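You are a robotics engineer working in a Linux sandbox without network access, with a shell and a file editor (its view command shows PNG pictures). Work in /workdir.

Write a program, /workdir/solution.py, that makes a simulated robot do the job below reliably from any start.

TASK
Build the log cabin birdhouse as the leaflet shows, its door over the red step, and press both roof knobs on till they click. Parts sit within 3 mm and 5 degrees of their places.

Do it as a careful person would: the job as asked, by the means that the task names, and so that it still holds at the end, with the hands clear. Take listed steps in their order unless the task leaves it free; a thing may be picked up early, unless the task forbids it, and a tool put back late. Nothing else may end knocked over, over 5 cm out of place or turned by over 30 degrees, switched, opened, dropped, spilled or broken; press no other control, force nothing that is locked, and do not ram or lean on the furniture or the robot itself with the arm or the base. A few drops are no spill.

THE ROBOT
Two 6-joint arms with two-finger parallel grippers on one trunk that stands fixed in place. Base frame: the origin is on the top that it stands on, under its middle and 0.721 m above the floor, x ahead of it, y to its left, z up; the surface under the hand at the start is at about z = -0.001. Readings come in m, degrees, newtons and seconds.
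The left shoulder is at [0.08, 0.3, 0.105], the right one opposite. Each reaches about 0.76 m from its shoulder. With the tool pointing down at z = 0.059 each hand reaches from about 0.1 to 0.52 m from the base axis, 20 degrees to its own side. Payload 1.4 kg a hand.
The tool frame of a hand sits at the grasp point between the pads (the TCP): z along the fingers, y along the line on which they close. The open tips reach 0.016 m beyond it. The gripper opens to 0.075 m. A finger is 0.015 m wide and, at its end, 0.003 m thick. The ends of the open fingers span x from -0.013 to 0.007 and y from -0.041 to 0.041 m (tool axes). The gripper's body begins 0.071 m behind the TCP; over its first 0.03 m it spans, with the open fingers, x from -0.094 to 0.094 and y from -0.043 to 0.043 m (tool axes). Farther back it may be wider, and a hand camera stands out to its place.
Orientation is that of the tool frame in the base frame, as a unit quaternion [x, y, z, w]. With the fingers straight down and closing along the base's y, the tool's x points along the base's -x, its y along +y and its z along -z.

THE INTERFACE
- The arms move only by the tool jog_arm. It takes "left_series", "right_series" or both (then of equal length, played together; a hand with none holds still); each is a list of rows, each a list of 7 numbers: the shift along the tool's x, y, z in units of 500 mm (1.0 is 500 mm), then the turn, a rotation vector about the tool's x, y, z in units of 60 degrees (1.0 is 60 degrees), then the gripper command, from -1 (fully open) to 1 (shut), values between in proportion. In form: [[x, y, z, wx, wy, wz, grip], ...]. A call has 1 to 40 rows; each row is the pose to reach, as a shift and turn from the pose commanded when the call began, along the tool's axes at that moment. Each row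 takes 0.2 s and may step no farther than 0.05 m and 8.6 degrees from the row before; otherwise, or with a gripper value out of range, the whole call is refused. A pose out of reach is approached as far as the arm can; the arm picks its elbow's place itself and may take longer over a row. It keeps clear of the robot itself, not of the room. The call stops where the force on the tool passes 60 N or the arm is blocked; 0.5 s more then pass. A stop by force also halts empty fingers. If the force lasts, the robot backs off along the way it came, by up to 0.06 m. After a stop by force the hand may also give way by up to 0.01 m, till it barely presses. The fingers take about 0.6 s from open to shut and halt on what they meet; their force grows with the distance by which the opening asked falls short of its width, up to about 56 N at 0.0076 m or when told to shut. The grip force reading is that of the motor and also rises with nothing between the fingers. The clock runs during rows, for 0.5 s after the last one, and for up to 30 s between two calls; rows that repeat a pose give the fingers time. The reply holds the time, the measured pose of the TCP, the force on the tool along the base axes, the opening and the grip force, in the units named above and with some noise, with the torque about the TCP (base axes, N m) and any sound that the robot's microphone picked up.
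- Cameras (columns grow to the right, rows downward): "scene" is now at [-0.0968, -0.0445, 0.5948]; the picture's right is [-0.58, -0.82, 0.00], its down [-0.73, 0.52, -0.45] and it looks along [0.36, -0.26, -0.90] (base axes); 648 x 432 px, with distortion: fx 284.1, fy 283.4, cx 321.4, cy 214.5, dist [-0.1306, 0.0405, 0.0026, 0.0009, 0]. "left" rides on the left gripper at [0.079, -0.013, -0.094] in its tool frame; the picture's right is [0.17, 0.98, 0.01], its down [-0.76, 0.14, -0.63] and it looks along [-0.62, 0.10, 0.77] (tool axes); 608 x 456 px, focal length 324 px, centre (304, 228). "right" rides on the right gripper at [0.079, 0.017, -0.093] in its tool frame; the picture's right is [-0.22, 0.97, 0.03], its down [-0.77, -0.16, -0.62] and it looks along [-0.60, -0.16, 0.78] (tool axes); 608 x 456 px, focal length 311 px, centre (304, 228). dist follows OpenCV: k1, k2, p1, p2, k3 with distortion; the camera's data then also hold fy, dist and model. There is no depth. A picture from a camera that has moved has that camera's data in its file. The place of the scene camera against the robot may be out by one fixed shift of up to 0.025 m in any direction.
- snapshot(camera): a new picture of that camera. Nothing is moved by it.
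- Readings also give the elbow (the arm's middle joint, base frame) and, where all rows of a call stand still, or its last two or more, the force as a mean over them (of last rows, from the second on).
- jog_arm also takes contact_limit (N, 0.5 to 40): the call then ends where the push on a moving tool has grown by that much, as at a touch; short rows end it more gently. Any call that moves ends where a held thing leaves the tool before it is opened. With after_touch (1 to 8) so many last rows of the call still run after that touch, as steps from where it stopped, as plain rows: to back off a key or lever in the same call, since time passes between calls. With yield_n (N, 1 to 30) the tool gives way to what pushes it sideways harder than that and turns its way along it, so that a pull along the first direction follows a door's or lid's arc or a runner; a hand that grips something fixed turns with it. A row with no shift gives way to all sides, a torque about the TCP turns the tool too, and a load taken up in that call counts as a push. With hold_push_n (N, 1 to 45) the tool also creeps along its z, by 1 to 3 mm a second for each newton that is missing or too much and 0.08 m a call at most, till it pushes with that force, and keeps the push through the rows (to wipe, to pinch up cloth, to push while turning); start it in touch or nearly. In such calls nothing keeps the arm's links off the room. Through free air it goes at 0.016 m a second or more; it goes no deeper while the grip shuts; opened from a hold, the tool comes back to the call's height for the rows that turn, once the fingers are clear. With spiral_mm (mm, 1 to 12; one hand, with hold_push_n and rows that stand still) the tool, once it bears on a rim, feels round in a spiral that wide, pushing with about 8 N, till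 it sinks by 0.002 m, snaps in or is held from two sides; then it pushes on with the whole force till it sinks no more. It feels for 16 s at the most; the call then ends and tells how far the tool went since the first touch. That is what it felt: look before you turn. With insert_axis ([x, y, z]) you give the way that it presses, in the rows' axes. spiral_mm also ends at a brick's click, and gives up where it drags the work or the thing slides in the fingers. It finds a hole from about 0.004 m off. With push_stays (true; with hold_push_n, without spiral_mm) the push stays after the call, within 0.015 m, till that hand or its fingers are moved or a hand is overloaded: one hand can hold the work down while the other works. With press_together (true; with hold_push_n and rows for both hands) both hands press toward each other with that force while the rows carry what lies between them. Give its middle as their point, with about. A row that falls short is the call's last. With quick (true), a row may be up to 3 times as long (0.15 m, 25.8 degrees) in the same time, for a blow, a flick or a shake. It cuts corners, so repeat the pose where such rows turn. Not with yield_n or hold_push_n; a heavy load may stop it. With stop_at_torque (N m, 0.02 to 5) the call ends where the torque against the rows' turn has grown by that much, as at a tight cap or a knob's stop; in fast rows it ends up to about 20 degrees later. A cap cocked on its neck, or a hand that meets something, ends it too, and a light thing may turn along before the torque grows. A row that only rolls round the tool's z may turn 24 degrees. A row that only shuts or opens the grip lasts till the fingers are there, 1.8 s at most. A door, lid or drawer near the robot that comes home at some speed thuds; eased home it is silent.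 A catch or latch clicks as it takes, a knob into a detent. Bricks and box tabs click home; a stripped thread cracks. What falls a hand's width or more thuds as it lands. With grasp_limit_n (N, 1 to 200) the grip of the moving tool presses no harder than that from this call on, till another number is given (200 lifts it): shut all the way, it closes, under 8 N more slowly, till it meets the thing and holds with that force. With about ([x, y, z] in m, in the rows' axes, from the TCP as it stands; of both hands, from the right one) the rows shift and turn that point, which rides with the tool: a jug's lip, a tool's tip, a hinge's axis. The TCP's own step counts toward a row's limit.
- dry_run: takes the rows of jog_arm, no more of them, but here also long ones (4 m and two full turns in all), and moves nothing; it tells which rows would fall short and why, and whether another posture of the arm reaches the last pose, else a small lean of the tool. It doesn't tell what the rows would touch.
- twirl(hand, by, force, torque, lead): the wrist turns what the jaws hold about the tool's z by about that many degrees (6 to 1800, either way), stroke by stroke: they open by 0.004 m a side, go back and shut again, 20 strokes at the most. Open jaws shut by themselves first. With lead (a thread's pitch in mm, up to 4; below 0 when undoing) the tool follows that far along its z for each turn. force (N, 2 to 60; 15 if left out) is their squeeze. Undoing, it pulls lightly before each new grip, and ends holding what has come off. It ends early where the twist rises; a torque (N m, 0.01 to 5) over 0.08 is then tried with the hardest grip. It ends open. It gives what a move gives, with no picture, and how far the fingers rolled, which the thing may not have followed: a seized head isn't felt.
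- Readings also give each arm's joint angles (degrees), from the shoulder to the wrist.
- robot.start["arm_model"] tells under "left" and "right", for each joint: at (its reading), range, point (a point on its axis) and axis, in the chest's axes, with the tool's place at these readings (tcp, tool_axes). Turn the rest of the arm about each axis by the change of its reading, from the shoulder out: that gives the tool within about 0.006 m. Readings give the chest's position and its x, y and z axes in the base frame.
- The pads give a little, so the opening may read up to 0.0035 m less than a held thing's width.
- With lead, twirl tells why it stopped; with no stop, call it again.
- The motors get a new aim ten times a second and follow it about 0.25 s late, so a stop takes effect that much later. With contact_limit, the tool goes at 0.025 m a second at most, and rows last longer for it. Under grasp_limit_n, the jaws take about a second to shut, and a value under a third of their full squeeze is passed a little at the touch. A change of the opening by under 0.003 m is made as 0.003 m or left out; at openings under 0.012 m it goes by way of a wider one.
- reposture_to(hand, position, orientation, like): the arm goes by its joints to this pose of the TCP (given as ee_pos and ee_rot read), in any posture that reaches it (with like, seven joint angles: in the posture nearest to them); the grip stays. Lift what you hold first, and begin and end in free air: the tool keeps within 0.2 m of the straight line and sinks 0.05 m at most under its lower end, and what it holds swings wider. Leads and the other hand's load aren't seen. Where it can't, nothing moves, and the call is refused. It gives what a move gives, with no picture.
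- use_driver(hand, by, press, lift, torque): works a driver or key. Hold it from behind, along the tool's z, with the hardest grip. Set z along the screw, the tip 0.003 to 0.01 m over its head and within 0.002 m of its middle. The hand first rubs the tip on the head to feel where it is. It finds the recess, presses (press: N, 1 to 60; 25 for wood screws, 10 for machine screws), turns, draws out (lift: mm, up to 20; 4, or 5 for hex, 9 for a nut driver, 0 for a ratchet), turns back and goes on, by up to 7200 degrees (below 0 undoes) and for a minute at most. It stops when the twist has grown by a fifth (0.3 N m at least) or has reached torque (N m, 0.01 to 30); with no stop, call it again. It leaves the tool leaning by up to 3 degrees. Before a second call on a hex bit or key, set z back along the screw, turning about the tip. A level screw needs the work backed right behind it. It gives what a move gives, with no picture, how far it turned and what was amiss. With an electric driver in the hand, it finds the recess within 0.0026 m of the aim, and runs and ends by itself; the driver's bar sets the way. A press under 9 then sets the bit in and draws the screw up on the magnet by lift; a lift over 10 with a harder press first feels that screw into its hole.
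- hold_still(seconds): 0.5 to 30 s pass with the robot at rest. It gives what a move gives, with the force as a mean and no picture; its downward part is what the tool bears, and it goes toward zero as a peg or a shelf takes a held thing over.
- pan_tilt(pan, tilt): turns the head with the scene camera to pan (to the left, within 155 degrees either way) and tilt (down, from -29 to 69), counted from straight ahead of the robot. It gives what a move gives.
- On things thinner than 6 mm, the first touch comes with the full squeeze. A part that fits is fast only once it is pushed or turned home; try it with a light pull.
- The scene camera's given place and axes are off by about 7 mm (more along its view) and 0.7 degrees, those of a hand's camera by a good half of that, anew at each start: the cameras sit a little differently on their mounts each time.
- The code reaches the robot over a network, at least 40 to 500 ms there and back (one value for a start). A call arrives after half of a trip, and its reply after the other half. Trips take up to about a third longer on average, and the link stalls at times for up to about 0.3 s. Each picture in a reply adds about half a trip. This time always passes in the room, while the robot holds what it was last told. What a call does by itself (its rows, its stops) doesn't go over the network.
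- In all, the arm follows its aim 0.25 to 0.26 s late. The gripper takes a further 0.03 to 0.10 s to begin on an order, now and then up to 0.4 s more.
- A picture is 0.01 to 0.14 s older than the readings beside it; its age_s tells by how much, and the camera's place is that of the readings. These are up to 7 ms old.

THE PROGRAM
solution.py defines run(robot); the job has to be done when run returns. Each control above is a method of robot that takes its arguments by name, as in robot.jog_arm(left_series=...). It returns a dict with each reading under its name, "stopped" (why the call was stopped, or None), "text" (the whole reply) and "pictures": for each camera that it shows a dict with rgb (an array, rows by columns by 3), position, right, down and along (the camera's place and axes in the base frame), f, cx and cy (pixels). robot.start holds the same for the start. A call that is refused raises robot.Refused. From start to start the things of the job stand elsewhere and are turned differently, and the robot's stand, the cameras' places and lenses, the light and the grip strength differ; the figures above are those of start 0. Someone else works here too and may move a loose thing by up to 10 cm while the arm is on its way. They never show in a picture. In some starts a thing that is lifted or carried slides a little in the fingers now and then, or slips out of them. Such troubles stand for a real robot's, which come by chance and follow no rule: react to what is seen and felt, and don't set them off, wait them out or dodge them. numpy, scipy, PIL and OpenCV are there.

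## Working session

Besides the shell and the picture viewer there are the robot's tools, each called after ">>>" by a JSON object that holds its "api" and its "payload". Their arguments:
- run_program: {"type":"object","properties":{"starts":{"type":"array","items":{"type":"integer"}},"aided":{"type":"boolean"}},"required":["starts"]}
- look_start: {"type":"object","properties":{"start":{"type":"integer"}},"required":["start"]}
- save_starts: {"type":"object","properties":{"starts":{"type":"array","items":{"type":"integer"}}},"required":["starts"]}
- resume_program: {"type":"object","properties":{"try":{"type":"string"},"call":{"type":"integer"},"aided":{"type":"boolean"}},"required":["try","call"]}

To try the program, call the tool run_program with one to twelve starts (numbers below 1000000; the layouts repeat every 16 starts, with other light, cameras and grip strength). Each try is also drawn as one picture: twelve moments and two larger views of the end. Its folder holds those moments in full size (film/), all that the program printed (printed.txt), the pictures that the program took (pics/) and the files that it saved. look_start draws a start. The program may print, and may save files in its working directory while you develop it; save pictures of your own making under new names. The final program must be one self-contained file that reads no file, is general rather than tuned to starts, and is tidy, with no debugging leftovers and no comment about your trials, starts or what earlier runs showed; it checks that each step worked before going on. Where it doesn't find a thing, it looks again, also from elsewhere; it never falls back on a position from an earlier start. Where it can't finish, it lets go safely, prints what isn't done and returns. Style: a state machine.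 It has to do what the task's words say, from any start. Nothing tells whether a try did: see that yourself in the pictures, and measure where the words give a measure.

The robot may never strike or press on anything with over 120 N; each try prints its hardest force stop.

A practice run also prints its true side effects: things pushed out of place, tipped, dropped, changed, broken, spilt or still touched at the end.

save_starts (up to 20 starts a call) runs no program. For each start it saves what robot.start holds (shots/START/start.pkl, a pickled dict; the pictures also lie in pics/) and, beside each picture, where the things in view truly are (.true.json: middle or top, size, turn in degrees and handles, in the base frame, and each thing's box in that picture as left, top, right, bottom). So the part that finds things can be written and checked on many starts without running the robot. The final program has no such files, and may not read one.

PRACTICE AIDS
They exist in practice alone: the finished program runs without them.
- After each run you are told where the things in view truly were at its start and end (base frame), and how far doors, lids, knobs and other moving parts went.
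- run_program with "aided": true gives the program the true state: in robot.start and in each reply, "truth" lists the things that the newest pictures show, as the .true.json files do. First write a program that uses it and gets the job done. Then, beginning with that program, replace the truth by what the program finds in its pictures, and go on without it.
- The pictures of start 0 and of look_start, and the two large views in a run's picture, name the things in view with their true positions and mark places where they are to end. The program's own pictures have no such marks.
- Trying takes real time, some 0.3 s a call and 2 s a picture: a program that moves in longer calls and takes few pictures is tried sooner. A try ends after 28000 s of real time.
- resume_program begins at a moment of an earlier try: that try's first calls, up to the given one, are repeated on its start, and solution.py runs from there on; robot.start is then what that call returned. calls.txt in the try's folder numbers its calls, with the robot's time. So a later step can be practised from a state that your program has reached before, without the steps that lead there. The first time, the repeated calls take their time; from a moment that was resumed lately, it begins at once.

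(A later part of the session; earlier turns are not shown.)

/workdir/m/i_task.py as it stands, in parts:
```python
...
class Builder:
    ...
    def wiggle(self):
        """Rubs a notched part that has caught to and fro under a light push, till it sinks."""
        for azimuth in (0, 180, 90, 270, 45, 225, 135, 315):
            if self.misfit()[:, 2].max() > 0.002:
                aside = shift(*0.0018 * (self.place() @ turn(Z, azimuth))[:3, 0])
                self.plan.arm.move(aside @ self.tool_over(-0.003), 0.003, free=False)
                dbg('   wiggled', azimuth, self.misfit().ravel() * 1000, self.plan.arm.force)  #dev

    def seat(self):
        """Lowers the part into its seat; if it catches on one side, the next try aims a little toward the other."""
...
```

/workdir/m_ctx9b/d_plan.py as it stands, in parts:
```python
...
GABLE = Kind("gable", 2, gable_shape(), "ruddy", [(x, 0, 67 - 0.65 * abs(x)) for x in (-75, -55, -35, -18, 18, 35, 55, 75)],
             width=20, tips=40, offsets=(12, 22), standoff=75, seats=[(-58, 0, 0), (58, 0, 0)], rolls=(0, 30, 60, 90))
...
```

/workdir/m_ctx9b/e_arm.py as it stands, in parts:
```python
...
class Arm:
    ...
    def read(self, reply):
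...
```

```bash
cd /workdir; cat m/i_task.py
```

```text
# ---------------------------------------------------------------------------- state machine

SEATED = spread([0.6, 0.6, 0.25], [1.0, 0.2, 0.4])
RELEASED = spread([1.5, 1.5, 2], [3, 1.5, 1])
GRIPPED = spread([1.2, 0.4, 1.2], [1.5, 1.0, 0.5])
EAVES_DIP = 2.6 * MM
MOST_NUDGE = np.array([1.1, 0.55, 0]) * MM
MOST_SETBACKS, MOST_STEPS = 10, 70


class Builder:
    """Each state is a method that does one step, checks it and returns the next state."""

    def __init__(self, robot):
        self.robot, self.bench = robot, Bench(robot)
        self.slots, self.spots, self.plan, self.yaw = leaflet_steps(), [], None, 0
        self.working, self.urgent, self.faults = set(self.bench.arms), list(TALL), []
        self.steps = self.setbacks = self.setbacks_in_hand = self.vain_presses = 0
        self.dropped, self.nudge = False, np.zeros(3)

    def run(self):
        state = self.overlook
        state = dev_resume(self, state)  #dev
        while state:
            dbg('==', state.__name__, self.slot.name if self.slot else '', 't=%.0f' % max(a.reply['t'] for a in self.bench.arms), 'call', CALLS[0])  #dev
            try:
                state = state()
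            except (Setback, self.robot.Refused) as setback:
                print(f"{state.__name__}: {setback}")
                dbg('!! SETBACK', setback)  #dev
                self.setbacks += 1
                state = self.recover
            self.steps += 1
            if state and (self.setbacks > MOST_SETBACKS or self.steps > MOST_STEPS):
                state = self.finish
            state = dev_hook(self, state)  #dev

    # The house

    @property
    def slot(self):
        """The next empty slot."""
        return next((slot for slot in self.slots if slot.part is None), None)

    def target(self):
        """Where the next part belongs, given where the parts below it are."""
        slot = self.slot
        points = np.array([transform(support.part.local() @ inverse(support.nominal), point) if support else point
                           for support, point in zip(slot.supports, transform(slot.nominal, slot.kind.seats))])
        along = points[-1] - points[0]
        rotation = turn(Z, np.degrees(np.arctan2(along[1], along[0])))
        return self.bench.house.pose() @ shift(*points.mean(0)) @ rotation @ shift(*-slot.kind.seats.mean(0))

    def measure_seat(self, view):
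        """Measures the house and the parts that carry the next one, unless the roof shades them."""
        fit = self.bench.measure_house(view)
        for support in filter(None, self.slot.supports) if self.slot.kind is not ROOF else ():
            view.measure(support.part, PEG if self.slot.kind is KNOB else None)
        return fit

    # Getting about

    def use(self, arm):
        """Gets the other arm out of the way."""
        for other in self.working - {arm}:
            self.park(other)
        self.working = {arm}

    def park(self, arm):
        if not any(self.station(arm, azimuth, 0.25, 0.22) for azimuth in (-55, -80, -30)):
            raise Setback("an arm can't get out of the way")

    def station(self, arm, azimuth, radius, height):
        """Goes to a place over the table; False if it can't."""
        return arm.reach([arm.leaning(arm.polar(azimuth, radius, height) @ TOOL_DOWN, margin=3)], self.bench.relief())

    def viewpoint(self, arm, point, aside=0, distance=0.25, azimuth=None):
        """Looks at a point from that azimuth, or from so far aside of the arm's own, as nearly as can be."""
        self.use(arm)
        arm.clear_view()
        if azimuth is None:
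            x, y, _ = -arm.outward(point)
            azimuth = np.degrees(np.arctan2(y, x)) + aside
        aim = transform(arm.camera.local(), np.array([0, -0.28, 0.96]))
        aims = [arm.camera.local()[:3, 3] + (aim - arm.camera.local()[:3, 3]) * (distance + more) for more in (0, 0.05)]
        poses = (arm.leaning(shift(*point) @ turn(Z, azimuth + off) @ turn(X, 180) @ shift(*-aim), point, margin=3)
                 for off in (0, 20, -20, 40, -40, 70, -70, 100, -100, 140, -140) for aim in aims)
        return self.bench.look(arm) if arm.reach(poses, self.bench.relief()) else None

    def standing_off(self, arm, pose):
        """Looks from near a pose over the work, set back so that the camera sees all of it."""
        poses = (arm.nearest(shift(z=extra) @ pose @ shift(back)) for extra in (0, 0.015, 0.035, 0.06) for back in (0.02, 0))
        if not arm.reach(poses, self.bench.relief()):
            raise Setback("there is no clear way")
        return self.bench.look(arm)

    def examine(self, view, sure=0.5):
        if view:
            self.bench.register(view)
            self.bench.discover(view, sure)

    def sweep(self, arm, azimuths, radius, kinds):
        """Looks outward over the table from these stations, for as long as a thing of those kinds is missing."""
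        bench = self.bench
        for azimuth in azimuths:
            if bench.missing(kinds):
                self.use(arm)
                arm.clear_view()
                if self.station(arm, azimuth, radius, 0.19) or self.station(arm, azimuth, radius, 0.24):
                    self.examine(bench.look(arm))

    def comb(self, arm, azimuths, radius, aside, kinds):
        """Looks sideways instead, which shows what lies near the shoulder or behind other things."""
        for azimuth in azimuths:
            if self.bench.missing(kinds):
                self.examine(self.viewpoint(arm, arm.polar(azimuth, radius, 0)[:3, 3], aside, 0.27))

    def follow_hints(self, kinds, most=8):
        for _ in range(most):
            point = self.bench.next_hint(kinds)
            if point is None:
                return
            dbg('   hint', point * 1000)  #dev
            left = point[1] > 0 and norm(point[:2] - SHOULDER["right"][:2]) > 0.5 - 0.2 * (point[0] < 0.12)
            arm = self.bench.left if left else self.bench.right
            if left:
                self.calibrate_left()
            self.examine(self.viewpoint(arm, point), 0.44)

    def calibrate_left(self):
        """Before its first work, the left arm learns its errors from what the right one has found."""
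        arm = self.bench.left
        if not arm.calibrated:
            self.use(arm)
            for azimuth in (50, 75, 25):
                if self.station(arm, azimuth, 0.25, 0.19):
                    self.examine(self.bench.look(arm))
            arm.calibrated = True

    # States that look round

    def overlook(self):
        """The scene camera's first look, with the right arm to one side and then to the other."""
        bench = self.bench
        for arm in bench.arms:
            fingers = Body(bench.belief, arm, np.eye(4), spread(0.2, 0.1))
            view = View(self.robot.start["pictures"][arm.side], arm.camera, [])
            view.measure(fingers, hand_shape(arm.opening, FINGER), [], spread(0.4, 0.8), 0.012)
            arm.set_fingers(0.002)
        self.use(bench.right)
        for azimuth, pan, tilt in ((50, -72, 69), (-70, -12, 66)):
            self.station(bench.right, azimuth, 0.25, 0.19)
            view = bench.overview(pan, tilt)
            if azimuth > 0:
                bench.find_leaflet(view)
            self.examine(view)
        return self.calibrate

    def calibrate(self):
        """Looks at the floor from three sides, which tells the right arm's errors."""
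        bench, seen = self.bench, 0
        for aside, distance in ((0, 0.27), (70, 0.24), (-70, 0.24), (35, 0.27), (-35, 0.27)):
            if bench.house is None:
                self.follow_hints([FLOOR], 3)
                self.sweep(bench.right, (-25, 0, 25, -50, 50), 0.18, [FLOOR])
            if bench.house is None:
                raise Setback("the floor can't be found")
            view = self.viewpoint(bench.right, bench.house.position(), aside, distance)
            if view and bench.measure_house(view):
                seen += 1
            elif view:
                bench.forget(bench.house)
                bench.discover(view)
            if seen == 3:
                return self.survey
        raise Setback("the floor can't be measured")

    def survey(self):
        bench = self.bench
        self.sweep(bench.right, (-22, -48, -74, -100), 0.23, [ROOF, LONG_LOG])
        self.follow_hints([ROOF, LONG_LOG])
        self.sweep(bench.right, (5, 32, 58), 0.23, PARTS)
        self.follow_hints(PARTS)
        return self.choose

    def search(self):
        """Looks everywhere for a tall or fallen part that might be in the way, or for the part that is needed next."""
        bench, kinds = self.bench, self.bench.missing(self.urgent) or [self.slot.kind]
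        self.follow_hints(kinds)
        for azimuth, pan, tilt in ((-70, -12, 66), (50, -72, 69)):
            if bench.missing(kinds) and kinds[0] not in LOGS:
                self.use(bench.right)
                self.station(bench.right, azimuth, 0.25, 0.24)
                self.examine(bench.overview(pan, tilt))
                self.follow_hints(kinds)
        rounds = ((bench.right, range(70, -120, -24)), (bench.left, range(95, -10, -24)))
        for (radius, aside), (arm, azimuths) in itertools.product(((0.2, 75), (0.3, -75)), rounds):
            if arm is bench.left and bench.missing(kinds):
                self.calibrate_left()
            self.sweep(arm, azimuths, radius, kinds)
            self.follow_hints(kinds)
            self.comb(arm, azimuths[::-1], radius, aside, kinds)
            self.follow_hints(kinds)
        if bench.missing(kinds):
            bench.upset.update(kinds)
            self.setbacks += 3
            raise Setback(f"a {kinds[0].name} can't be found")
        return self.choose

    def find_fallen(self):
        """Looks from several sides for how a part has come to lie."""
        bench, arm, part = self.bench, self.plan.arm, self.plan.part
        point, count = part.position() * [1, 1, 0] + [0, 0, 0.02], len(bench.things)
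        bench.forget(part)
        bench.upset.add(part.kind)
        self.urgent.append(part.kind)
        for aside in (0, 70, -70, 35, -35, 110, -110):
            if len(bench.things) < count and bench.missing([part.kind]):
                self.examine(self.viewpoint(arm, point, aside, 0.27))
        return self.choose

    def find_house(self):
        """Looks from farther off for a house that isn't where it was."""
        bench = self.bench
        for aside in (0, 60, -60):
            bench.house.loosen(spread([30, 30, 0], [0, 0, 7]))
            view = self.viewpoint(bench.right, bench.house.position(), aside, 0.3)
            if view and bench.measure_house(view):
                return self.carry if bench.right.held else self.choose
        raise Setback("the house can't be found")

    def find_door(self):
        """Looks at the gables' faces till it is plain which one has the door."""
        for side, gable in itertools.product((90, -90), self.bench.loose(GABLE)):
            if self.door_gable() is None:
                point = gable.position() + [0, 0, 0.03]
                x, y, _ = -self.bench.right.outward(point)
                azimuths = sorted((heading(gable.pose()) + side, heading(gable.pose()) - side),
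                                  key=lambda azimuth: -side * (x * np.cos(np.radians(azimuth)) + y * np.sin(np.radians(azimuth))))
                self.examine(self.viewpoint(self.bench.right, point, distance=0.22, azimuth=azimuths[0]))
        if self.door_gable() is None:
            raise Setback("the door can't be made out")
        return self.choose

    def door_gable(self):
        gables = self.bench.loose(GABLE)
        marks = [np.median(gable.door_marks) if gable.door_marks else 0.5 for gable in gables]
        return gables[np.argmax(marks)] if max(marks, default=0) > 0.6 and np.ptp(marks + [0.5]) > 0.15 else None

    # States that build

    def choose(self):
        bench, slot = self.bench, self.slot
        if bench.right.clicks < sum(part.kind is KNOB for part in bench.mounted):
            return self.press
        if slot is None:
            return self.inspect
        if not bench.loose(slot.kind) or bench.missing(self.urgent):
            return self.search
        strays = bench.strays()
        plan = self.rescue(strays)
        if plan is None:
            if slot.door and self.door_gable() is None:
                return self.find_door
            parts = [part for part in ([self.door_gable()] if slot.door else bench.loose(slot.kind)) if part not in strays]
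            plan = (best_plan(bench, parts, self.target(), self.spots) if parts else None) or self.rescue(parts)
        self.plan = plan
        if plan is None:
            for part in bench.loose(slot.kind):
                bench.forget(part)
            self.setbacks += 1
            raise Setback(f"no {slot.kind.name} can be reached")
        dbg('   plan', plan.arm.side, name_of(plan.part), round(plan.cost, 2), plan.yaw, plan.grasp[:3, 3] * 1000, round(180 - lean(plan.grasp)), type(plan).__name__, 'tool', round(180 - lean(plan.pick_pose())), 'att', round(lean(plan.attitude)), plan.spot is not None and plan.spot[:3, 3] * 1000)  #dev
        if plan.arm is bench.left and not plan.arm.calibrated:
            self.calibrate_left()
            return self.choose
        return self.approach

    def rescue(self, parts):
        """A plan to get the first of the parts that can be got at onto a free spot."""
        return next(filter(None, (rescue_plan(self.bench, part, self.spots) for part in parts)), None)

    def approach(self):
        """Goes over the part and makes sure of it and of its neighbours; if it has moved, the plan is made anew."""
        bench, arm, part = self.bench, self.plan.arm, self.plan.part
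        self.use(arm)
        arm.set_fingers(self.plan.opening)
        view, expected = self.standing_off(arm, self.plan.pick_pose(part.kind.standoff)), part.position()
        if not bench.confirm(view, part):
            self.follow_hints([part.kind], 1)
            return self.choose
        bench.register(view, part)
        dbg('   moved', (part.position() - expected) * 1000)  #dev
        return self.grasp if norm((part.position() - expected)[:2]) < 0.006 else self.choose

    def grasp(self):
        plan, arm, part = self.plan, self.plan.arm, self.plan.part
        kind, goal, relief = part.kind, plan.pick_pose(), self.bench.relief(*plan.touchable)
        if not (arm.fits(goal, relief, arm.opening - 0.003, 0) and arm.permits(arm.line(goal))
                and arm.reach([arm.nearest(plan.pick_pose(plan.depth + 0.009))], relief, 0.012)):
            raise Setback(f"there is no room to take the {kind.name} that way")
        arm.move(plan.pick_pose(plan.depth))
        arm.settle(plan.pick_pose(plan.depth), 0.0015)
        arm.move(goal, 0.008)
        arm.settle(goal, 0.0007 if kind is KNOB else 0.001, tries=3)
        dbg('   at pick', to_twist(inverse(goal) @ arm.pose()) * U)  #dev
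        slack = to_twist(inverse(arm.pose()) @ goal) * [1, 0, 1, 0, 1, 0]
< truncated lines 310-327 >
... of that place, once the part is there."""
        return self.plan.attitude @ inverse(self.plan.part.local())

    def tool_over(self, height):
        return tool_over(self.plan.arm, self.plan.part.kind, self.place() @ shift(*self.nudge), self.hold(), height)

    def hang(self):
        """How far over its seat a roof that has to be tilted meets the gables; it slides the rest of the way."""
        upright = inverse(self.place() @ self.hold())
        heights = (z for z in np.arange(10) * 0.002 if EAVES_DIP * lean(upright @ self.tool_over(z)) < z + 0.002)
        return next(heights, 0.02) if self.plan.part.kind is ROOF else 0

    def measure_held(self, view):
        """Measures the part in hand, which may have slid between the pads."""
        part = self.plan.part
        for slide in (spread([1.5, 0, 1.5], [0, 1.5, 0]), spread([6, 0.3, 4], [3, 9, 1])):
            part.loosen(slide, inverse(part.local()) @ shift(z=0.009))
            if view.measure(part):
                return
        if self.plan.spot is None:
            raise Setback(f"the {part.kind.name} has shifted in the hand")

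    def carry(self):
        bench, arm, part = self.bench, self.plan.arm, self.plan.part
        self.yaw = 0
        ways = ways_down(arm, part.kind, self.place(), self.hold(), bench.relief(), 1)
        if not ways:
            raise Setback(f"the {part.kind.name} can't be set down as it is held")
        self.yaw = min(ways)[1]
        pose = shift(z=max(0.04, part.kind.travel + 0.03)) @ self.tool_over(0)
        view = self.standing_off(arm, self.toward_middle() @ pose if self.plan.spot is None else pose)
        self.measure_held(view)
        if self.plan.spot is not None:
            bench.register(view)
            return self.set_down
        if not self.measure_seat(view) and part.kind is not ROOF:
            return self.find_house
        return self.seat

    def toward_middle(self):
        """The shift from the slot toward the house's middle that brings all of the house into view."""
        inward = (self.bench.house.position() - self.target()[:3, 3]) * [1, 1, 0]
        return shift(*inward * (0 if self.slot.kind is KNOB else 0.6))

    def set_down(self):
        """Lays the part on a free spot."""
        arm, part = self.plan.arm, self.plan.part
        arm.move(self.tool_over(0.012))
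        arm.settle(self.tool_over(0.012), 0.001, tries=3)
        arm.move(self.tool_over(-0.002), 0.004, free=False)
        part.attach(WORLD, self.place(), spread([2, 2, 1], [0.5, 0.5, 1.5]))
        part.failures = []
        arm.let_go()
        arm.rise(part.kind.standoff)
        if isinstance(self.plan, Rescue) or self.setbacks_in_hand:
            return self.find_fallen
        self.bench.register(self.bench.look(arm))
        return self.choose

    def misfit(self):
        """Where the seats of the part in hand are against their places, in the slot's axes."""
        seats = self.slot.kind.seats
        return transform(inverse(self.place()) @ self.plan.part.pose(), seats) - seats

    def line_up(self):
        """Brings the part to just over its seat, by the hand camera."""
        arm, part = self.plan.arm, self.plan.part
        travel = part.kind.travel
        arm.move(self.tool_over(travel + 0.007))
        view = self.bench.look(arm)
        dbg('   before look', self.misfit().ravel() * 1000)  #dev
        self.measure_held(view)
        self.measure_seat(view)
        dbg('   after look', self.misfit().ravel() * 1000)  #dev
        hover = self.tool_over(travel + 0.003)
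        arm.move(hover)
        arm.settle(hover, 0.0004, transform(part.local(), part.kind.seats))
        dbg('   hover', self.misfit().ravel() * 1000, arm.force)  #dev

    def seen_height(self):
        """How far over its seat the camera shows the part in hand to be."""
        arm, part = self.plan.arm, self.plan.part
        arm.belief.loosen(arm.drift, spread(1.5, 0.5))
        part.loosen(spread([0.3, 0.1, 0.5], [0.5, 0.7, 0.2]))
        self.bench.jostle()
        view = self.bench.look(arm)
        view.measure(part)
        self.measure_seat(view)
        dbg('   SEEN', self.misfit().ravel() * 1000)  #dev
        return self.misfit()[:, 2].max()

    def lower(self, hang):
        """Goes down till the part is lightly pressed on, or till it is held up."""
        for height in ramp(self.plan.part.kind.travel, hang - 0.003, 0.0095):
            self.plan.arm.move(self.tool_over(height), 0.003, free=False)
            dbg('   pressed', round(height * 1000), self.misfit().ravel() * 1000, self.plan.arm.force)  #dev
            if self.misfit()[:, 2].mean() > height + 0.005:
                return

    def wiggle(self):
        """Rubs a notched part that has caught to and fro under a light push, till it sinks."""
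        for azimuth in (0, 180, 90, 270, 45, 225, 135, 315):
            if self.misfit()[:, 2].max() > 0.002:
                aside = shift(*0.0018 * (self.place() @ turn(Z, azimuth))[:3, 0])
                self.plan.arm.move(aside @ self.tool_over(-0.003), 0.003, free=False)
                dbg('   wiggled', azimuth, self.misfit().ravel() * 1000, self.plan.arm.force)  #dev

    def seat(self):
        """Lowers the part into its seat; if it catches on one side, the next try aims a little toward the other."""
        arm, kind = self.plan.arm, self.plan.part.kind
        arm.move(arm.leaning(self.tool_over(kind.travel + 0.016)))
        for attempt in range(3):
            attempt = dev_attempt(self, attempt)  #dev
            self.line_up()
            hang = self.hang()
            self.lower(hang)
            if attempt and kind in (*LOGS, GABLE):
                self.wiggle()
            if self.seen_height() < 0.0025 + 0.0005 * attempt + hang + kind.proud:
                return self.release
            self.nudge = np.clip(0.5 * self.nudge - 0.75 * self.misfit().mean(0), -MOST_NUDGE, MOST_NUDGE)
            arm.move(arm.leaning(self.tool_over(kind.travel + 0.012)))
            arm.belief.reset(arm.drift, arm.DRIFT_SIGMAS)
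        raise Setback(f"the {kind.name} doesn't go in")

    def release(self):
        """Draws the wall plumb by the seated part and lets go."""
        bench, arm, part, slot = self.bench, self.plan.arm, self.plan.part, self.slot
        self.nudge = np.zeros(3)
        seated = flattened(arm.pose() @ inverse(self.tool_over(self.hang())) @ self.place())
        plumb = flattened(bench.house.pose() @ slot.nominal @ turn(Z, self.yaw))
        tool = shift(z=0.0007) @ plumb @ inverse(seated) @ arm.pose()
        seats = transform(part.local(), part.kind.seats)
        dbg('   plumb', (transform(tool, seats) - transform(arm.pose(), seats)).ravel() * 1000)  #dev
        arm.move(tool, free=False)
        arm.settle(tool, 0.0006, seats, 3)
        arm.let_go()
        arm.belief.reset(arm.drift, arm.DRIFT_SIGMAS)
        bench.jostle()
        part.attach(bench.house, slot.nominal, RELEASED)
        arm.rise(part.kind.standoff - 0.01, tool)
        return self.check

    def check(self):
        """Looks whether the part has stayed in its seat, from other sides too if it seems not to have."""
        bench, arm, part, slot = self.bench, self.plan.arm, self.plan.part, self.slot
        above = self.toward_middle() @ shift(z=part.kind.standoff) @ self.place() @ self.plan.grasp
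        for aside in (0, 50, -50):
            part.attach(bench.house, slot.nominal, RELEASED)
            view = self.viewpoint(arm, part.position(), aside, 0.22) if aside else self.standing_off(arm, above)
            if view and self.shows_seated(view):
                break
        else:
            raise Setback(f"the {part.kind.name} isn't seated")
        if part.kind is ROOF:
            self.follow_roof()
        part.attach(bench.house, flattened(inverse(bench.house.pose()) @ self.target()) @ shift(z=slot.nominal[2, 3]), SEATED)
        view.measure(part)
        slot.part, self.setbacks, self.steps = part, 0, 0
        dbg('   WALL', [((s.part.local() - s.nominal)[:2, 3] * 1000).round(1).tolist() for s in self.slots if s.part][-3:])  #dev
        dev_truth(self)  #dev
        return self.choose

    def shows_seated(self, view):
        part, seats = self.plan.part, self.slot.kind.seats
        self.measure_seat(view)
        if not view.measure(part):
            return False
        error = transform(inverse(self.target()) @ part.pose(), seats) - seats
        dbg('   PLACED', error.ravel() * 1000, 'vs nominal', to_twist(inverse(self.slot.nominal) @ part.local()) * U)  #dev
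        return (np.abs(error) < 0.0033 + part.kind.proud + np.array([0.001, 0.0025, 0]) * (part.kind is ROOF)).all()

    def follow_roof(self):
        """The gables, now out of sight, have gone along with the roof as it was drawn plumb."""
        drawn = (self.plan.part.local() - inverse(self.bench.house.pose()) @ self.target())[0, 3]
        for support in self.slot.supports:
            support.part.nominal = shift(0.7 * drawn) @ support.part.nominal
            support.part.loosen(spread([0.3 + 0.3 * abs(drawn) / MM, 0.3, 0.3], [0.7, 0, 0]))

    def press(self):
        """Pushes a knob home with the tips of the shut fingers, harder step by step, till it clicks.

        That is the knob set on last; if it stays silent twice, the other one may be the loose one.
        """
        bench, arm = self.bench, self.bench.right
        knobs = [slot.part for slot in self.slots if slot.part and slot.kind is KNOB]
        knob = knobs[(-1 - self.vain_presses // 2) % len(knobs)]
        self.use(arm)
        arm.set_fingers(0)
        view = self.standing_off(arm, shift(z=0.02) @ pressing_pose(arm, knob))
        knob.loosen(spread(0.6, 0))
        house_seen = bench.measure_house(view)
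        if not view.measure(knob) and (self.vain_presses or not house_seen):
            raise Setback("a knob can't be seen on its peg")
        self.vain_presses += 1
        pose = pressing_pose(arm, knob)
        arm.move(shift(z=0.008) @ pose)
        arm.move(shift(z=0.004) @ pose)
        arm.settle(shift(z=0.004) @ pose, 0.0006, FINGERTIP[None])
        arm.move(shift(z=-0.001) @ pose, 0.003, free=False)
        touch, clicks = arm.pose(), arm.clicks
        dbg('   touch', (transform(touch, FINGERTIP) - transform(pose, FINGERTIP)) * 1000, arm.force, 'lean', 180 - lean(pose), 'lead', arm.lead)  #dev
        for force in (6, 14, 22, 28, 33, 38, 43, 47, 51, 54, 57):
            arm.push(touch, FINGERTIP, force)
            dbg('   pushed', force, (transform(arm.pose(), FINGERTIP) - transform(touch, FINGERTIP)) * 1000, arm.force, 'q', arm.q)  #dev
            if arm.clicks > clicks:
                break
        self.bench.look(arm)  #dev
        for less in ramp(force, 0, 14):
            arm.push(touch, FINGERTIP, less)
            dbg('   eased', round(less), (transform(arm.pose(), FINGERTIP) - transform(touch, FINGERTIP)) * 1000, arm.force)  #dev
        arm.rise(0.02, touch)
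        bench.jostle()
        if arm.clicks <= clicks:
            raise Setback("a knob didn't click")
        self.setbacks = self.steps = self.vain_presses = 0
        return self.choose

    def inspect(self):
        """Measures the roof and the knobs from several sides; they show whether the walls under them stand true."""
        bench, tops = self.bench, [slot for slot in self.slots if slot.kind in (ROOF, KNOB)]
        for aside in (0, 65, -65):
            view = self.viewpoint(bench.right, bench.house.position() + [0, 0, 0.07], aside, 0.27)
            if view and bench.measure_house(view):
                for slot in tops:
                    if view.outline(slot.part).share > 0.2:
                        view.measure(slot.part)
            dbg('   WALL', [((s.part.local() - s.nominal)[:3, 3] * 1000).round(1).tolist() for s in self.slots if s.part][-7:])  #dev
            dev_truth(self)  #dev
        errors = {slot.name: to_twist(inverse(slot.nominal) @ slot.part.local()) for slot in tops}
        dbg('   ERRORS', np.array([[norm(e[:3]) * 1000, np.degrees(norm(e[3:5]))] for e in errors.values()]).T.ravel())  #dev
        self.faults = [f"setting {name} true" for name, error in errors.items()
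                       if norm(error[:3]) > 0.003 or np.degrees(norm(error[3:5])) > 5]
        return self.finish

    # States for when things go wrong, and the last one

    def recover(self):
        """Backs the hand off and finds out where the part has got to."""
        bench = self.bench
        for arm in self.working:
            if arm.held and not arm.grips(arm.held_width):
                arm.held.attach(WORLD, arm.held.pose(), RELEASED)
                arm.held, self.dropped = None, True
            if arm.held is None and arm.grip == 1 and arm.opening > 0.003:
                arm.set_fingers(arm.opening + 0.01)
            arm.rise(0.03)
        if self.plan is None or self.plan.part not in bench.things:
            return self.choose if bench.house else self.calibrate
        arm, part = self.plan.arm, self.plan.part
        if self.dropped:
            self.dropped = False
            return self.find_fallen
        if arm.held:
            self.setbacks_in_hand += 1
            return self.carry if self.setbacks_in_hand < 2 else self.put_back
        if part.parent is WORLD:
            part.failures.append((arm.side, self.plan.pick_pose()))
        elif not any(slot.part is part for slot in self.slots):
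            part.attach(WORLD, part.pose(), spread(3, 4))
            part.fallen = True
            bench.upset.add(part.kind)
            self.urgent.append(part.kind)
        return self.choose

    def put_back(self):
        """Finds a free spot for the part in hand, so that it can be taken anew."""
        arm, part, relief = self.plan.arm, self.plan.part, self.bench.relief()
        for grasp in (inverse(part.local()), self.plan.grasp):
            for place in free_places(part.kind, self.spots[::-1], relief):
                if ways_down(arm, part.kind, place, self.plan.attitude @ grasp, relief):
                    part.attach(arm, inverse(grasp), GRIPPED)
                    self.plan.spot = place
                    return self.carry
        raise Setback(f"there is nowhere to put the {part.kind.name}")

    def finish(self):
        """Lays down what is still in hand, gets the hands clear and tells what isn't done."""
        for arm in self.working:
            try:
                if arm.held:
                    arm.lay_down(self.bench.relief())
                self.park(arm)
            except (Setback, self.robot.Refused) as setback:
                print(f"finish: {setback}")
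        left = [slot.name for slot in self.slots if slot.part is None] + self.faults
        left += ["pressing the knobs home"] * (self.bench.right.clicks < KNOB.count)
        print("Not done: " + ", ".join(left) if left else "The birdhouse is built and both knobs have clicked.")


def run(robot):
    Builder(robot).run()
```

```bash
cd /workdir; sed -n 308,329p m/i_task.py; cat m/e_arm.py
```

```text
        dbg('   at pick', to_twist(inverse(goal) @ arm.pose()) * U)  #dev
        slack = to_twist(inverse(arm.pose()) @ goal) * [1, 0, 1, 0, 1, 0]
        arm.set_fingers(0)
        dbg('   width', arm.opening)  #dev
        if not arm.grips(plan.width):
            raise Setback(f"the fingers missed the {kind.name}")
        if not part.fallen:
            self.spots.append(part.pose() @ shift(z=-kind.rest))
        part.attach(arm, from_twist(slack) @ inverse(plan.grasp), GRIPPED)
        arm.held, arm.held_width = part, plan.width
        self.setbacks_in_hand, self.nudge = 0, np.zeros(3)
        arm.rise(0.03)
        return self.carry

    def place(self):
        """Where the part in hand is to go."""
        return (self.target() if self.plan.spot is None else self.plan.spot) @ turn(Z, self.yaw)

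    def hold(self):
        """The tool in the frame of that place, once the part is there."""
        return self.plan.attitude @ inverse(self.plan.part.local())



# ------------------------------------------------------------------------------------- arms

class Setback(Exception):
    """A step didn't go as planned."""


def ramp(start, end, step):
    """Evenly spaced values after start up to end, no more than step apart."""
    count = max(1, int(np.ceil(np.max(np.abs(end - start) / step))))
    return [start + (end - start) * (i + 1) / count for i in range(count)]


class Arm:
    """One arm: where its tool truly is, and how to get it elsewhere.

    The true pose differs from the motors' by joint offsets, sag and gearing, which the belief
    estimates, and by a small rest (drift) that is forgotten as the arm moves on.
    """

    MODEL_SIGMAS = np.r_[[2.0] * 6, [0.2] * 3, [0.004] * 6]
    DRIFT_SIGMAS = spread(0.7, 0.25)
    MIDDLE = np.array([0, 25, 90, 65, 90, 0])
    STIFFNESS = np.array([80, 80, 80, 10, 10, 10])
    PATH_STEPS = np.array([1.5, 1.5, 2, 3, 3, 5])
    FULL_OPENING = 0.075

    def __init__(self, robot, side, base):
        self.robot, self.side, self.base, self.belief = robot, side, base, base.belief
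        self.model, self.drift = (side, "model"), (side, "drift")
        self.belief.reset(self.model, self.MODEL_SIGMAS)
        self.belief.reset(self.drift, self.DRIFT_SIGMAS)
        self.q, self.grip, self.clicks = None, -1.0, 0
        self.held, self.held_width = None, 0
        self.read(robot.start)
        self.mount = inverse(forward(side, self.q)) @ camera_pose(robot.start["pictures"][side])
        self.camera = Body(self.belief, self, self.mount, spread(3.5, 0.45))
        self.command, self.lead, self.lag = None, np.zeros(6), np.full((2, 6), 0.35)
        self.half_view = (robot.start["pictures"][side]["cy"] - 13) / robot.start["pictures"][side]["f"]
        self.hands, self.calibrated = {}, False

    # Readings and the model

    def read(self, reply):
        self.reply, self.opening = reply, reply[self.side + "_grip_width"]
        self.force = np.array(reply[self.side + "_force"])
        heard = str(reply.get("heard"))
        self.clicks = max(0, self.clicks + heard.count("snap") + heard.count("click") - heard.count("pop"))
        rotation = Rotation.from_quat(reply[self.side + "_ee_rot"]).as_matrix()
        q = solve_joints(self.side, frame(rotation, reply[self.side + "_ee_pos"]))
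        self.update(np.delete(reply[self.side + "_joint angles"], 2) if q is None else q)

    def update(self, q):
        if self.q is not None:
            self.belief.fade(self.drift, self.DRIFT_SIGMAS, np.exp(-(norm(q - self.q) + 0.1) / 60))
        self.q, self.torques = q, gravity_torques(self.side, q)

    def joint_errors(self, q, torques):
        model = self.belief[self.model]
        return model[:6] + np.r_[0, model[6:9] * torques, 0, 0] + model[9:] * (q - self.MIDDLE)

    def pose_at(self, q, torques=None):
        errors = self.joint_errors(q, gravity_torques(self.side, q) if torques is None else torques)
        return self.base.pose() @ forward(self.side, q + errors) @ from_twist(self.belief[self.drift])

    def pose(self):
        return self.pose_at(self.q, self.torques)

    def keys(self):
        return [self.model, self.drift] + self.base.keys()

    def angles_for(self, pose, margin=1.2):
        """Motor angles that bring the tool to a pose, or None if they pass a limit."""
        q = solve_joints(self.side, inverse(self.base.pose()) @ pose @ inverse(from_twist(self.belief[self.drift])))
        if q is None or q[2] < 28 or q[3] > JOINT_HIGH[3] + 8:
            return None
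        rough = q - self.belief[self.model][:6]
        q = q - self.joint_errors(rough, gravity_torques(self.side, rough))
        return q if (q > JOINT_LOW + margin).all() and (q < JOINT_HIGH - margin).all() else None

    def bearing(self, q, point, force):
        """The aim with which the joints, standing at q, push a point of the tool straight down."""
        heights = np.array([transform(self.pose_at(q + step), point)[2] for step in 0.01 * np.eye(7, 6)])
        levers = (heights[6] - heights[:6]) / np.radians(0.01)
        return q + np.degrees(force * levers / self.STIFFNESS)

    def polar(self, azimuth, radius, height):
        """A level pose, given as seen from the shoulder; the azimuth grows toward the other arm."""
        return shift(*SHOULDER[self.side][:2], height) @ turn(Z, MIRROR[self.side] * azimuth) @ shift(radius)

    def outward(self, position):
        return unit((position - SHOULDER[self.side]) * [1, 1, 0])

    def leaning(self, pose, pivot=None, most=45, axis=None, margin=1.2):
        """The pose with the tool leant outward just enough to be reached, or None."""
        pivot = pose[:3, 3] if pivot is None else pivot
        best = np.cross(self.outward(pivot), [0, 0, 1])
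        axis = best if axis is None else axis * np.sign(axis @ best)
        for degrees in np.r_[np.arange(0, min(most, 12), 0.5), np.arange(min(most, 12), most + 0.1, 1.5)]:
            leant = shift(*pivot) @ from_twist(np.r_[0, 0, 0, axis * np.radians(degrees)]) @ shift(*-pivot) @ pose
            if self.angles_for(leant, margin) is not None:
                return leant
        return None

    # Planning

    def hand(self, opening):
        """Clouds of the finger ends and of the rest of the hand, and the hand's outline for vision."""
        opening = round(opening * 500) / 500
        if opening not in self.hands:
            cloud = hand_shape(opening, FINGER).cloud(0.004)
            bulk = hand_shape(opening, FINGER).cloud(0.008)
            camera = camera_shape(self.mount[:3, 3]).cloud(0.008)
            self.hands[opening] = (cloud[cloud[:, 2] > -0.02], np.vstack([bulk[bulk[:, 2] < -0.02], camera]),
                                   hand_shape(max(opening - 0.003, 0), WIDE_FINGER))
        return self.hands[opening]

    def fits(self, pose, relief, opening, margin=0.002, load=None):
        """Whether the hand, and a load (a cloud in the tool's frame), keep clear at that pose."""
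        tips, bulk, _ = self.hand(opening)
        if load is not None:
            tips = np.vstack([tips, load])
        return (relief.gap(transform(pose, tips), margin) > margin - 0.002
                and relief.gap(transform(pose, bulk), margin + 0.004) > margin + 0.002 and self.clears_pole(pose, opening))

    def clears_pole(self, pose, opening):
        tips, bulk, _ = self.hand(opening)
        return pole_distance(transform(pose, tips)) > 0.045 and pole_distance(transform(pose, bulk)) > 0.052

    def pole_room(self, q, opening):
        """How much farther the hand is from the pole than the robot, going by its motors, lets it come."""
        return pole_distance(transform(forward(self.side, q), self.hand(opening)[1])) - 0.056

    def links_fit(self, q, relief):
        joints = [transform(self.base.pose(), f[:3, 3]) for f in link_frames(self.side, q)[:4]]
        points = np.vstack([np.linspace(a, b, 8) for a, b in zip(joints, joints[1:])])
        outer = points[norm(points[:, :2] - SHOULDER[self.side][:2]) > 0.13]
        return relief.gap(outer, 0.04) > 0.05 and pole_distance(points) > 0.088

    def nearest(self, pose):
        """The pose, leant and drawn in as far as it takes to reach it; None if that doesn't do."""
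        for back in np.arange(8) * 0.01:
            leant = self.leaning(shift(*-back * self.outward(pose[:3, 3])) @ pose)
            if leant is not None and self.clears_pole(leant, self.opening):
                return leant
        return None

    def climb(self, pose, height):
        """Joint angles on the way up to a height."""
        path = []
        for z in ramp(pose[2, 3], height, 0.015) if height > pose[2, 3] else []:
            leant = self.nearest(shift(z=z - pose[2, 3]) @ pose)
            if leant is None:
                return None
            pose = frame(pose[:3, :3], leant[:3, 3])
            path.append(self.angles_for(leant))
        return path

    def route(self, goal, relief):
        """A clear path to a pose: up, across and down, as low as can be; None if there is none."""
        start, end = self.pose(), self.angles_for(goal)
        load = transform(self.held.local(), self.held.kind.shape.cloud(0.005)) if self.held else None

        def clear(path, margin):
            return all(self.fits(self.pose_at(q), relief, self.opening, margin, load)
                       and self.links_fit(q, relief) for q in path)

        if end is None or not clear([end], 0.002):
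            return None
        heights = (0, 0.1, 0.13, 0.16, 0.19, 0.22, 0.25, 0.28, 0.32)
        for roundabout, height in itertools.product((False, True) if self.held else (False,), heights):
            up, down = self.climb(start, height), self.climb(goal, height)
            if up is None or down is None:
                continue
            down = down[::-1] + [end]
            for across in self.crossings(([self.q] + up)[-1], down[0], roundabout):
                margin = 0.014 if len(across) > 10 or height else 0.008
                if clear(across, margin) and clear(down, 0.002) and self.permits(up + across + down[1:]):
                    return up + across + down[1:]
        return None

    def crossings(self, start, end, roundabout):
        """Ways between two postures: the straight one, then those round the pole or, if asked for, round anything."""
        firsts, seconds = ([q] + (self.detours(q) if roundabout or pole_distance(self.pose_at(q)[:3, 3]) < 0.2 else [])
                           for q in (start, end))
        firsts += [np.r_[start[0], end[1:]]] * roundabout
        for first, second in itertools.product(firsts, seconds):
            legs = [(a, b) for a, b in ((start, first), (first, second), (second, end)) if a is not b]
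            yield [q for a, b in legs for q in ramp(a, b, self.PATH_STEPS)]

    def detours(self, q):
        """Postures near one: drawn in, moved aside or moved out."""
        pose = self.pose_at(q)
        inward = -self.outward(pose[:3, 3])
        aside = np.cross(inward, [0, 0, 1])
        moves = (0.1 * inward, 0.15 * inward, 0.07 * aside, -0.07 * aside, -0.05 * inward)
        poses = [self.nearest(shift(*move) @ pose) for move in moves]
        return [self.angles_for(pose) for pose in poses if pose is not None]

    # Moving

    def call(self, name, **arguments):
        reply = getattr(self.robot, name)(**arguments)
        self.read(reply)
        return reply

    def anchor(self):
        """Makes the commanded pose a known one: the one where the tool is."""
        self.command = forward(self.side, np.clip(self.q, JOINT_LOW + 0.5, JOINT_HIGH - 0.5))
        self.call("reposture_to", hand=self.side, position=self.command[:3, 3].tolist(),
                  orientation=Rotation.from_matrix(self.command[:3, :3]).as_quat().tolist())
        self.lead = solve_joints(self.side, self.command) - self.q

    def series(self, poses):
        """The rows for commanded poses, which are given in the motors' frame."""
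        if self.command is None:
            self.anchor()
        twists = [to_twist(inverse(self.command) @ pose) / spread(500, 60) for pose in poses]
        return {self.side + "_series": [twist.tolist() + [self.grip] for twist in twists]}

    def permits(self, path):
        """Whether the robot would follow joint angles without meeting itself."""
        poses = [forward(self.side, q) for q in path[::-1 - len(path) // 16]][::-1]
        return "meet" not in self.robot.dry_run(**self.series(poses))["text"]

    def grips(self, width):
        return abs(self.opening + 0.0005 - width) < 0.003

    def jog(self, poses):
        for first in range(0, len(poses), 40):
            stopped = self.call("jog_arm", **self.series(poses[first:first + 40]))["stopped"]
            self.command = None if stopped else poses[first:first + 40][-1]
            if stopped:
                raise Setback(stopped)
            if self.held and not self.grips(self.held_width):
                raise Setback(f"the {self.held.kind.name} has left the fingers")

    def follow(self, path, pace=0.035, free=True):
        """Follows joint angles, aiming ahead of them by the joints' friction."""
        if self.command is None:
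            self.anchor()
        aims, last, ways = [], self.q, np.zeros(6, int)
        for q in path:
            moving = np.abs(q - last) > 0.04
            ways[moving] = np.sign(q - last)[moving]
            last = np.where(moving, q, last)
            self.lead = np.where(moving, ways * self.lag[(ways > 0).astype(int), range(6)], self.lead)
            aims.append(np.clip(last + self.lead, JOINT_LOW + 0.2, JOINT_HIGH - 0.2))
        self.jog(self.rows_along(aims, pace))
        if free:
            if np.abs(aims[-1] - self.q - self.lead).max() > 1.5:
                dbg('   late', aims[-1] - self.q - self.lead, self.q)  #dev
                self.jog([self.command] * 4)
            self.lead = aims[-1] - self.q
            if np.abs(self.lead).max() > 4:
                dbg('   SHORT', self.lead)  #dev
                self.command = None
                raise Setback("the arm fell short")
            for joint in np.flatnonzero(ways):
                way = int(ways[joint] > 0)
                self.lag[way, joint] += 0.7 * (np.clip(self.lead[joint] * ways[joint], -1.5, 2.2) - self.lag[way, joint])

    def rows_along(self, aims, pace):
        """Commanded poses along joint angles, at most pace (m) apart and easing in and out."""
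        aims = np.array([solve_joints(self.side, self.command), *aims])
        poses = [forward(self.side, q) for q in aims]
        steps = np.array([to_twist(inverse(a) @ b) for a, b in zip(poses, poses[1:])])
        lengths = np.maximum(norm(steps[:, :3]) / pace, np.degrees(norm(steps[:, 3:])) / (190 * pace))
        way = np.r_[0, np.cumsum(lengths + 1e-9)]
        count = int(way[-1]) + (3 if way[-1] > 1 else 1)
        speeds = np.minimum(1, np.minimum(np.arange(count) + 1, count - np.arange(count)) / 2)
        marks = np.cumsum(speeds) / speeds.sum() * way[-1]
        return [forward(self.side, [np.interp(mark, way, joint) for joint in aims.T]) for mark in marks]

    def line(self, goal):
        """Joint angles along the straight way to a pose."""
        if goal is None:
            raise Setback("a pose is out of reach")
        start = self.pose()
        twist = to_twist(inverse(start) @ goal)
        path = [self.angles_for(start @ from_twist(step), 0.3) for step in ramp(np.zeros(6), twist, spread(6, 2))]
        if path[-1] is None:
            raise Setback("a pose is out of reach")
        return [q for q in path if q is not None]

    def move(self, goal, pace=0.012, free=True):
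        self.follow(self.line(goal), pace, free)

    def rise(self, height, pose=None):
        """Goes straight up from a pose, or from where the tool is."""
        pose = self.pose() if pose is None else pose
        path = self.climb(pose, pose[2, 3] + height)
        if path:
            self.follow(path, 0.012)

    def reach(self, goals, relief, pace=0.04):
        """Travels to the first of the poses to which there is a clear way; False if there is none."""
        for goal in goals:
            path = None if goal is None else self.route(goal, relief)
            if path:
                self.follow(path, 0.75 * pace if self.held else pace)
                return True
        return False

    def settle(self, goal, tolerance, points=np.zeros((1, 3)), tries=8):
        """Corrects the joints till points of the tool lie within tolerance of their places, seen from above."""
        for attempt in range(tries):
            miss = transform(self.pose(), points) - transform(goal, points)
            dbg('     settle', miss.ravel() * 1000, self.lead, level=2)  #dev
            if (np.abs(miss * [1, 1, 0.3]) < tolerance * (1 + attempt / tries)).all():
                return
            wanted = self.line(goal)[-1]
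            off = np.abs(wanted - self.q) > np.degrees(tolerance / np.array([0.6, 0.6, 0.5, 0.5, 0.35, 0.12]))
            self.follow([np.where(off, wanted, self.q)])

    def push(self, touch, point, force):
        """Bears straight down with a point of the tool, which met the work at the pose touch."""
        sunk = (transform(touch, point) - transform(self.pose(), point))[2]
        q = self.angles_for(shift(z=-sunk) @ touch, -5)
        if q is None or sunk > 0.021:
            self.command = None
            raise Setback("the fingers slid off")
        aim = np.clip(self.bearing(q, point, force) + self.lead, JOINT_LOW + 0.2, JOINT_HIGH - 0.2)
        rows = self.rows_along([aim], 0.005)
        self.jog(rows + rows[-1:])

    def set_fingers(self, opening):
        if self.command is None:
            self.anchor()
        self.grip = float(1 - 2 * opening / self.FULL_OPENING)
        self.jog([self.command] * 3)

    def clear_view(self):
        """Shuts empty fingers, so that they hide little."""
        if not self.held and self.opening > 0.01:
            self.set_fingers(0.002)

    def let_go(self):
        self.held = None
        self.set_fingers(self.held_width + 0.01)

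    def lay_down(self, relief):
        """Lowers the part in hand onto whatever is under it, and lets go."""
        self.move(shift(z=-relief.gap(self.held.cloud(0.005), 0)) @ self.pose(), 0.005, free=False)
        self.held.attach(WORLD, self.held.pose(), spread(3, 3))
        self.let_go()

    def look(self, bodies):
        """A picture, taken again for as long as the arm hasn't come to rest."""
        for _ in range(4):
            before = self.pose()
            data = self.robot.snapshot(camera=self.side)["pictures"][self.side]
            q = solve_joints(self.side, camera_pose(data) @ inverse(self.mount))
            self.update(self.q if q is None else q)
            if norm((self.pose() - before)[:3, 3]) < 0.001:
                break
            dbg('   MOVING', (self.pose() - before)[:3, 3] * 1000)  #dev
        return View(data, self.camera, bodies, self.hand(self.opening)[2])
```

```bash
cd /workdir; cp -r m m_ctx10a; cat ed.py; grep -n "dev_attempt" -A12 m/z_dev.py | head -30
python - <<'E'
from ed import *
f='m/i_task.py'
s=open(f).read()
a=s.index('    def wiggle(self):'); b=s.index('    def seat(self):')
s=s[:a]+s[b:]
s=s.replace("""            if attempt and kind in (*LOGS, GABLE):
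                self.wiggle()
""","")
s=s.replace("0.0025 + 0.0005 * attempt + hang","0.0025 + 0.0008 * attempt + hang")
open(f,'w').write(s)
E
grep -n "proud" m/*.py | cut -c1-200; python build.py
```

```text
def sub(f,*pairs):
    s=open(f).read()
    for a,b in zip(pairs[::2],pairs[1::2]):
        assert s.count(a)==1,(f,a,s.count(a)); s=s.replace(a,b)
    open(f,'w').write(s)
def between(f,a,b,new):
    s=open(f).read();i=s.index(a);j=s.index(b,i) if b else len(s);open(f,'w').write(s[:i]+new+s[j:])
108:def dev_attempt(b, attempt):
109-    if STRESS and attempt == 0 and b.plan.part.kind in (*LOGS, GABLE):
110-        if RNG[0] is None: dev_hook(b, None)
111-        a = RNG[0].uniform(0, 6.283); b.nudge = STRESS * MM * np.array([np.cos(a), np.sin(a), 0]); dbg('   STRESS', b.nudge * 1000); return 0.001
112-    return attempt
113-def dev_hook(b, state):
114-    if RNG[0] is None: RNG[:] = [np.random.default_rng(int(abs(b.bench.right.mount[0, 3]) * 1e9))]; RNG.append(int(RNG[0].integers(0, 7)))
115-    if DROPSLOTS and len(RNG) == 2: RNG.append(int(RNG[0].choice(DROPSLOTS)))
116-    if DROPSLOTS and state and state.__name__ == 'grasp' and len(b.bench.mounted) == RNG[2]:
117-        RNG[2] = -1; DROP[0] = int(RNG[0].integers(6, 20)); print('drop', b.slot.name, DROP[0])
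118-    if DROPDATA and state and state.__name__ == 'choose' and len(b.bench.mounted) >= RNG[1]: return dev_drops(b)
119-    if state and state.__name__ in ('choose', 'seat', 'recover', 'press'): CK[CALLS[0]] = dev_save(b, state)
120-    return None if len(b.bench.mounted) >= LIMIT or time.time() - T0 > CAP else state
m/d_plan.py:11:    hand looks at it; travel: way down from first touch to its seat; proud: how much of that way may
m/d_plan.py:16:                 width=0, tips=0, offsets=(0,), standoff=45, travel=5, proud=0, seats=((0, 0, 0),), rolls=(0,)):
m/d_plan.py:20:        self.standoff, self.travel, self.proud = np.array([standoff, travel, proud]) * MM
m/d_plan.py:44:            width=18.2, tips=3.5, travel=11, proud=4.5, seats=[(0, 0, 11)], rolls=(0, 90))
m/i_task.py:435:            if self.seen_height() < 0.0025 + 0.0008 * attempt + hang + kind.proud:
m/i_task.py:487:        return (np.abs(error) < 0.0033 + part.kind.proud + np.array([0.001, 0.0025, 0]) * (part.kind is ROOF)).all()
2645 lines 132 kB
```

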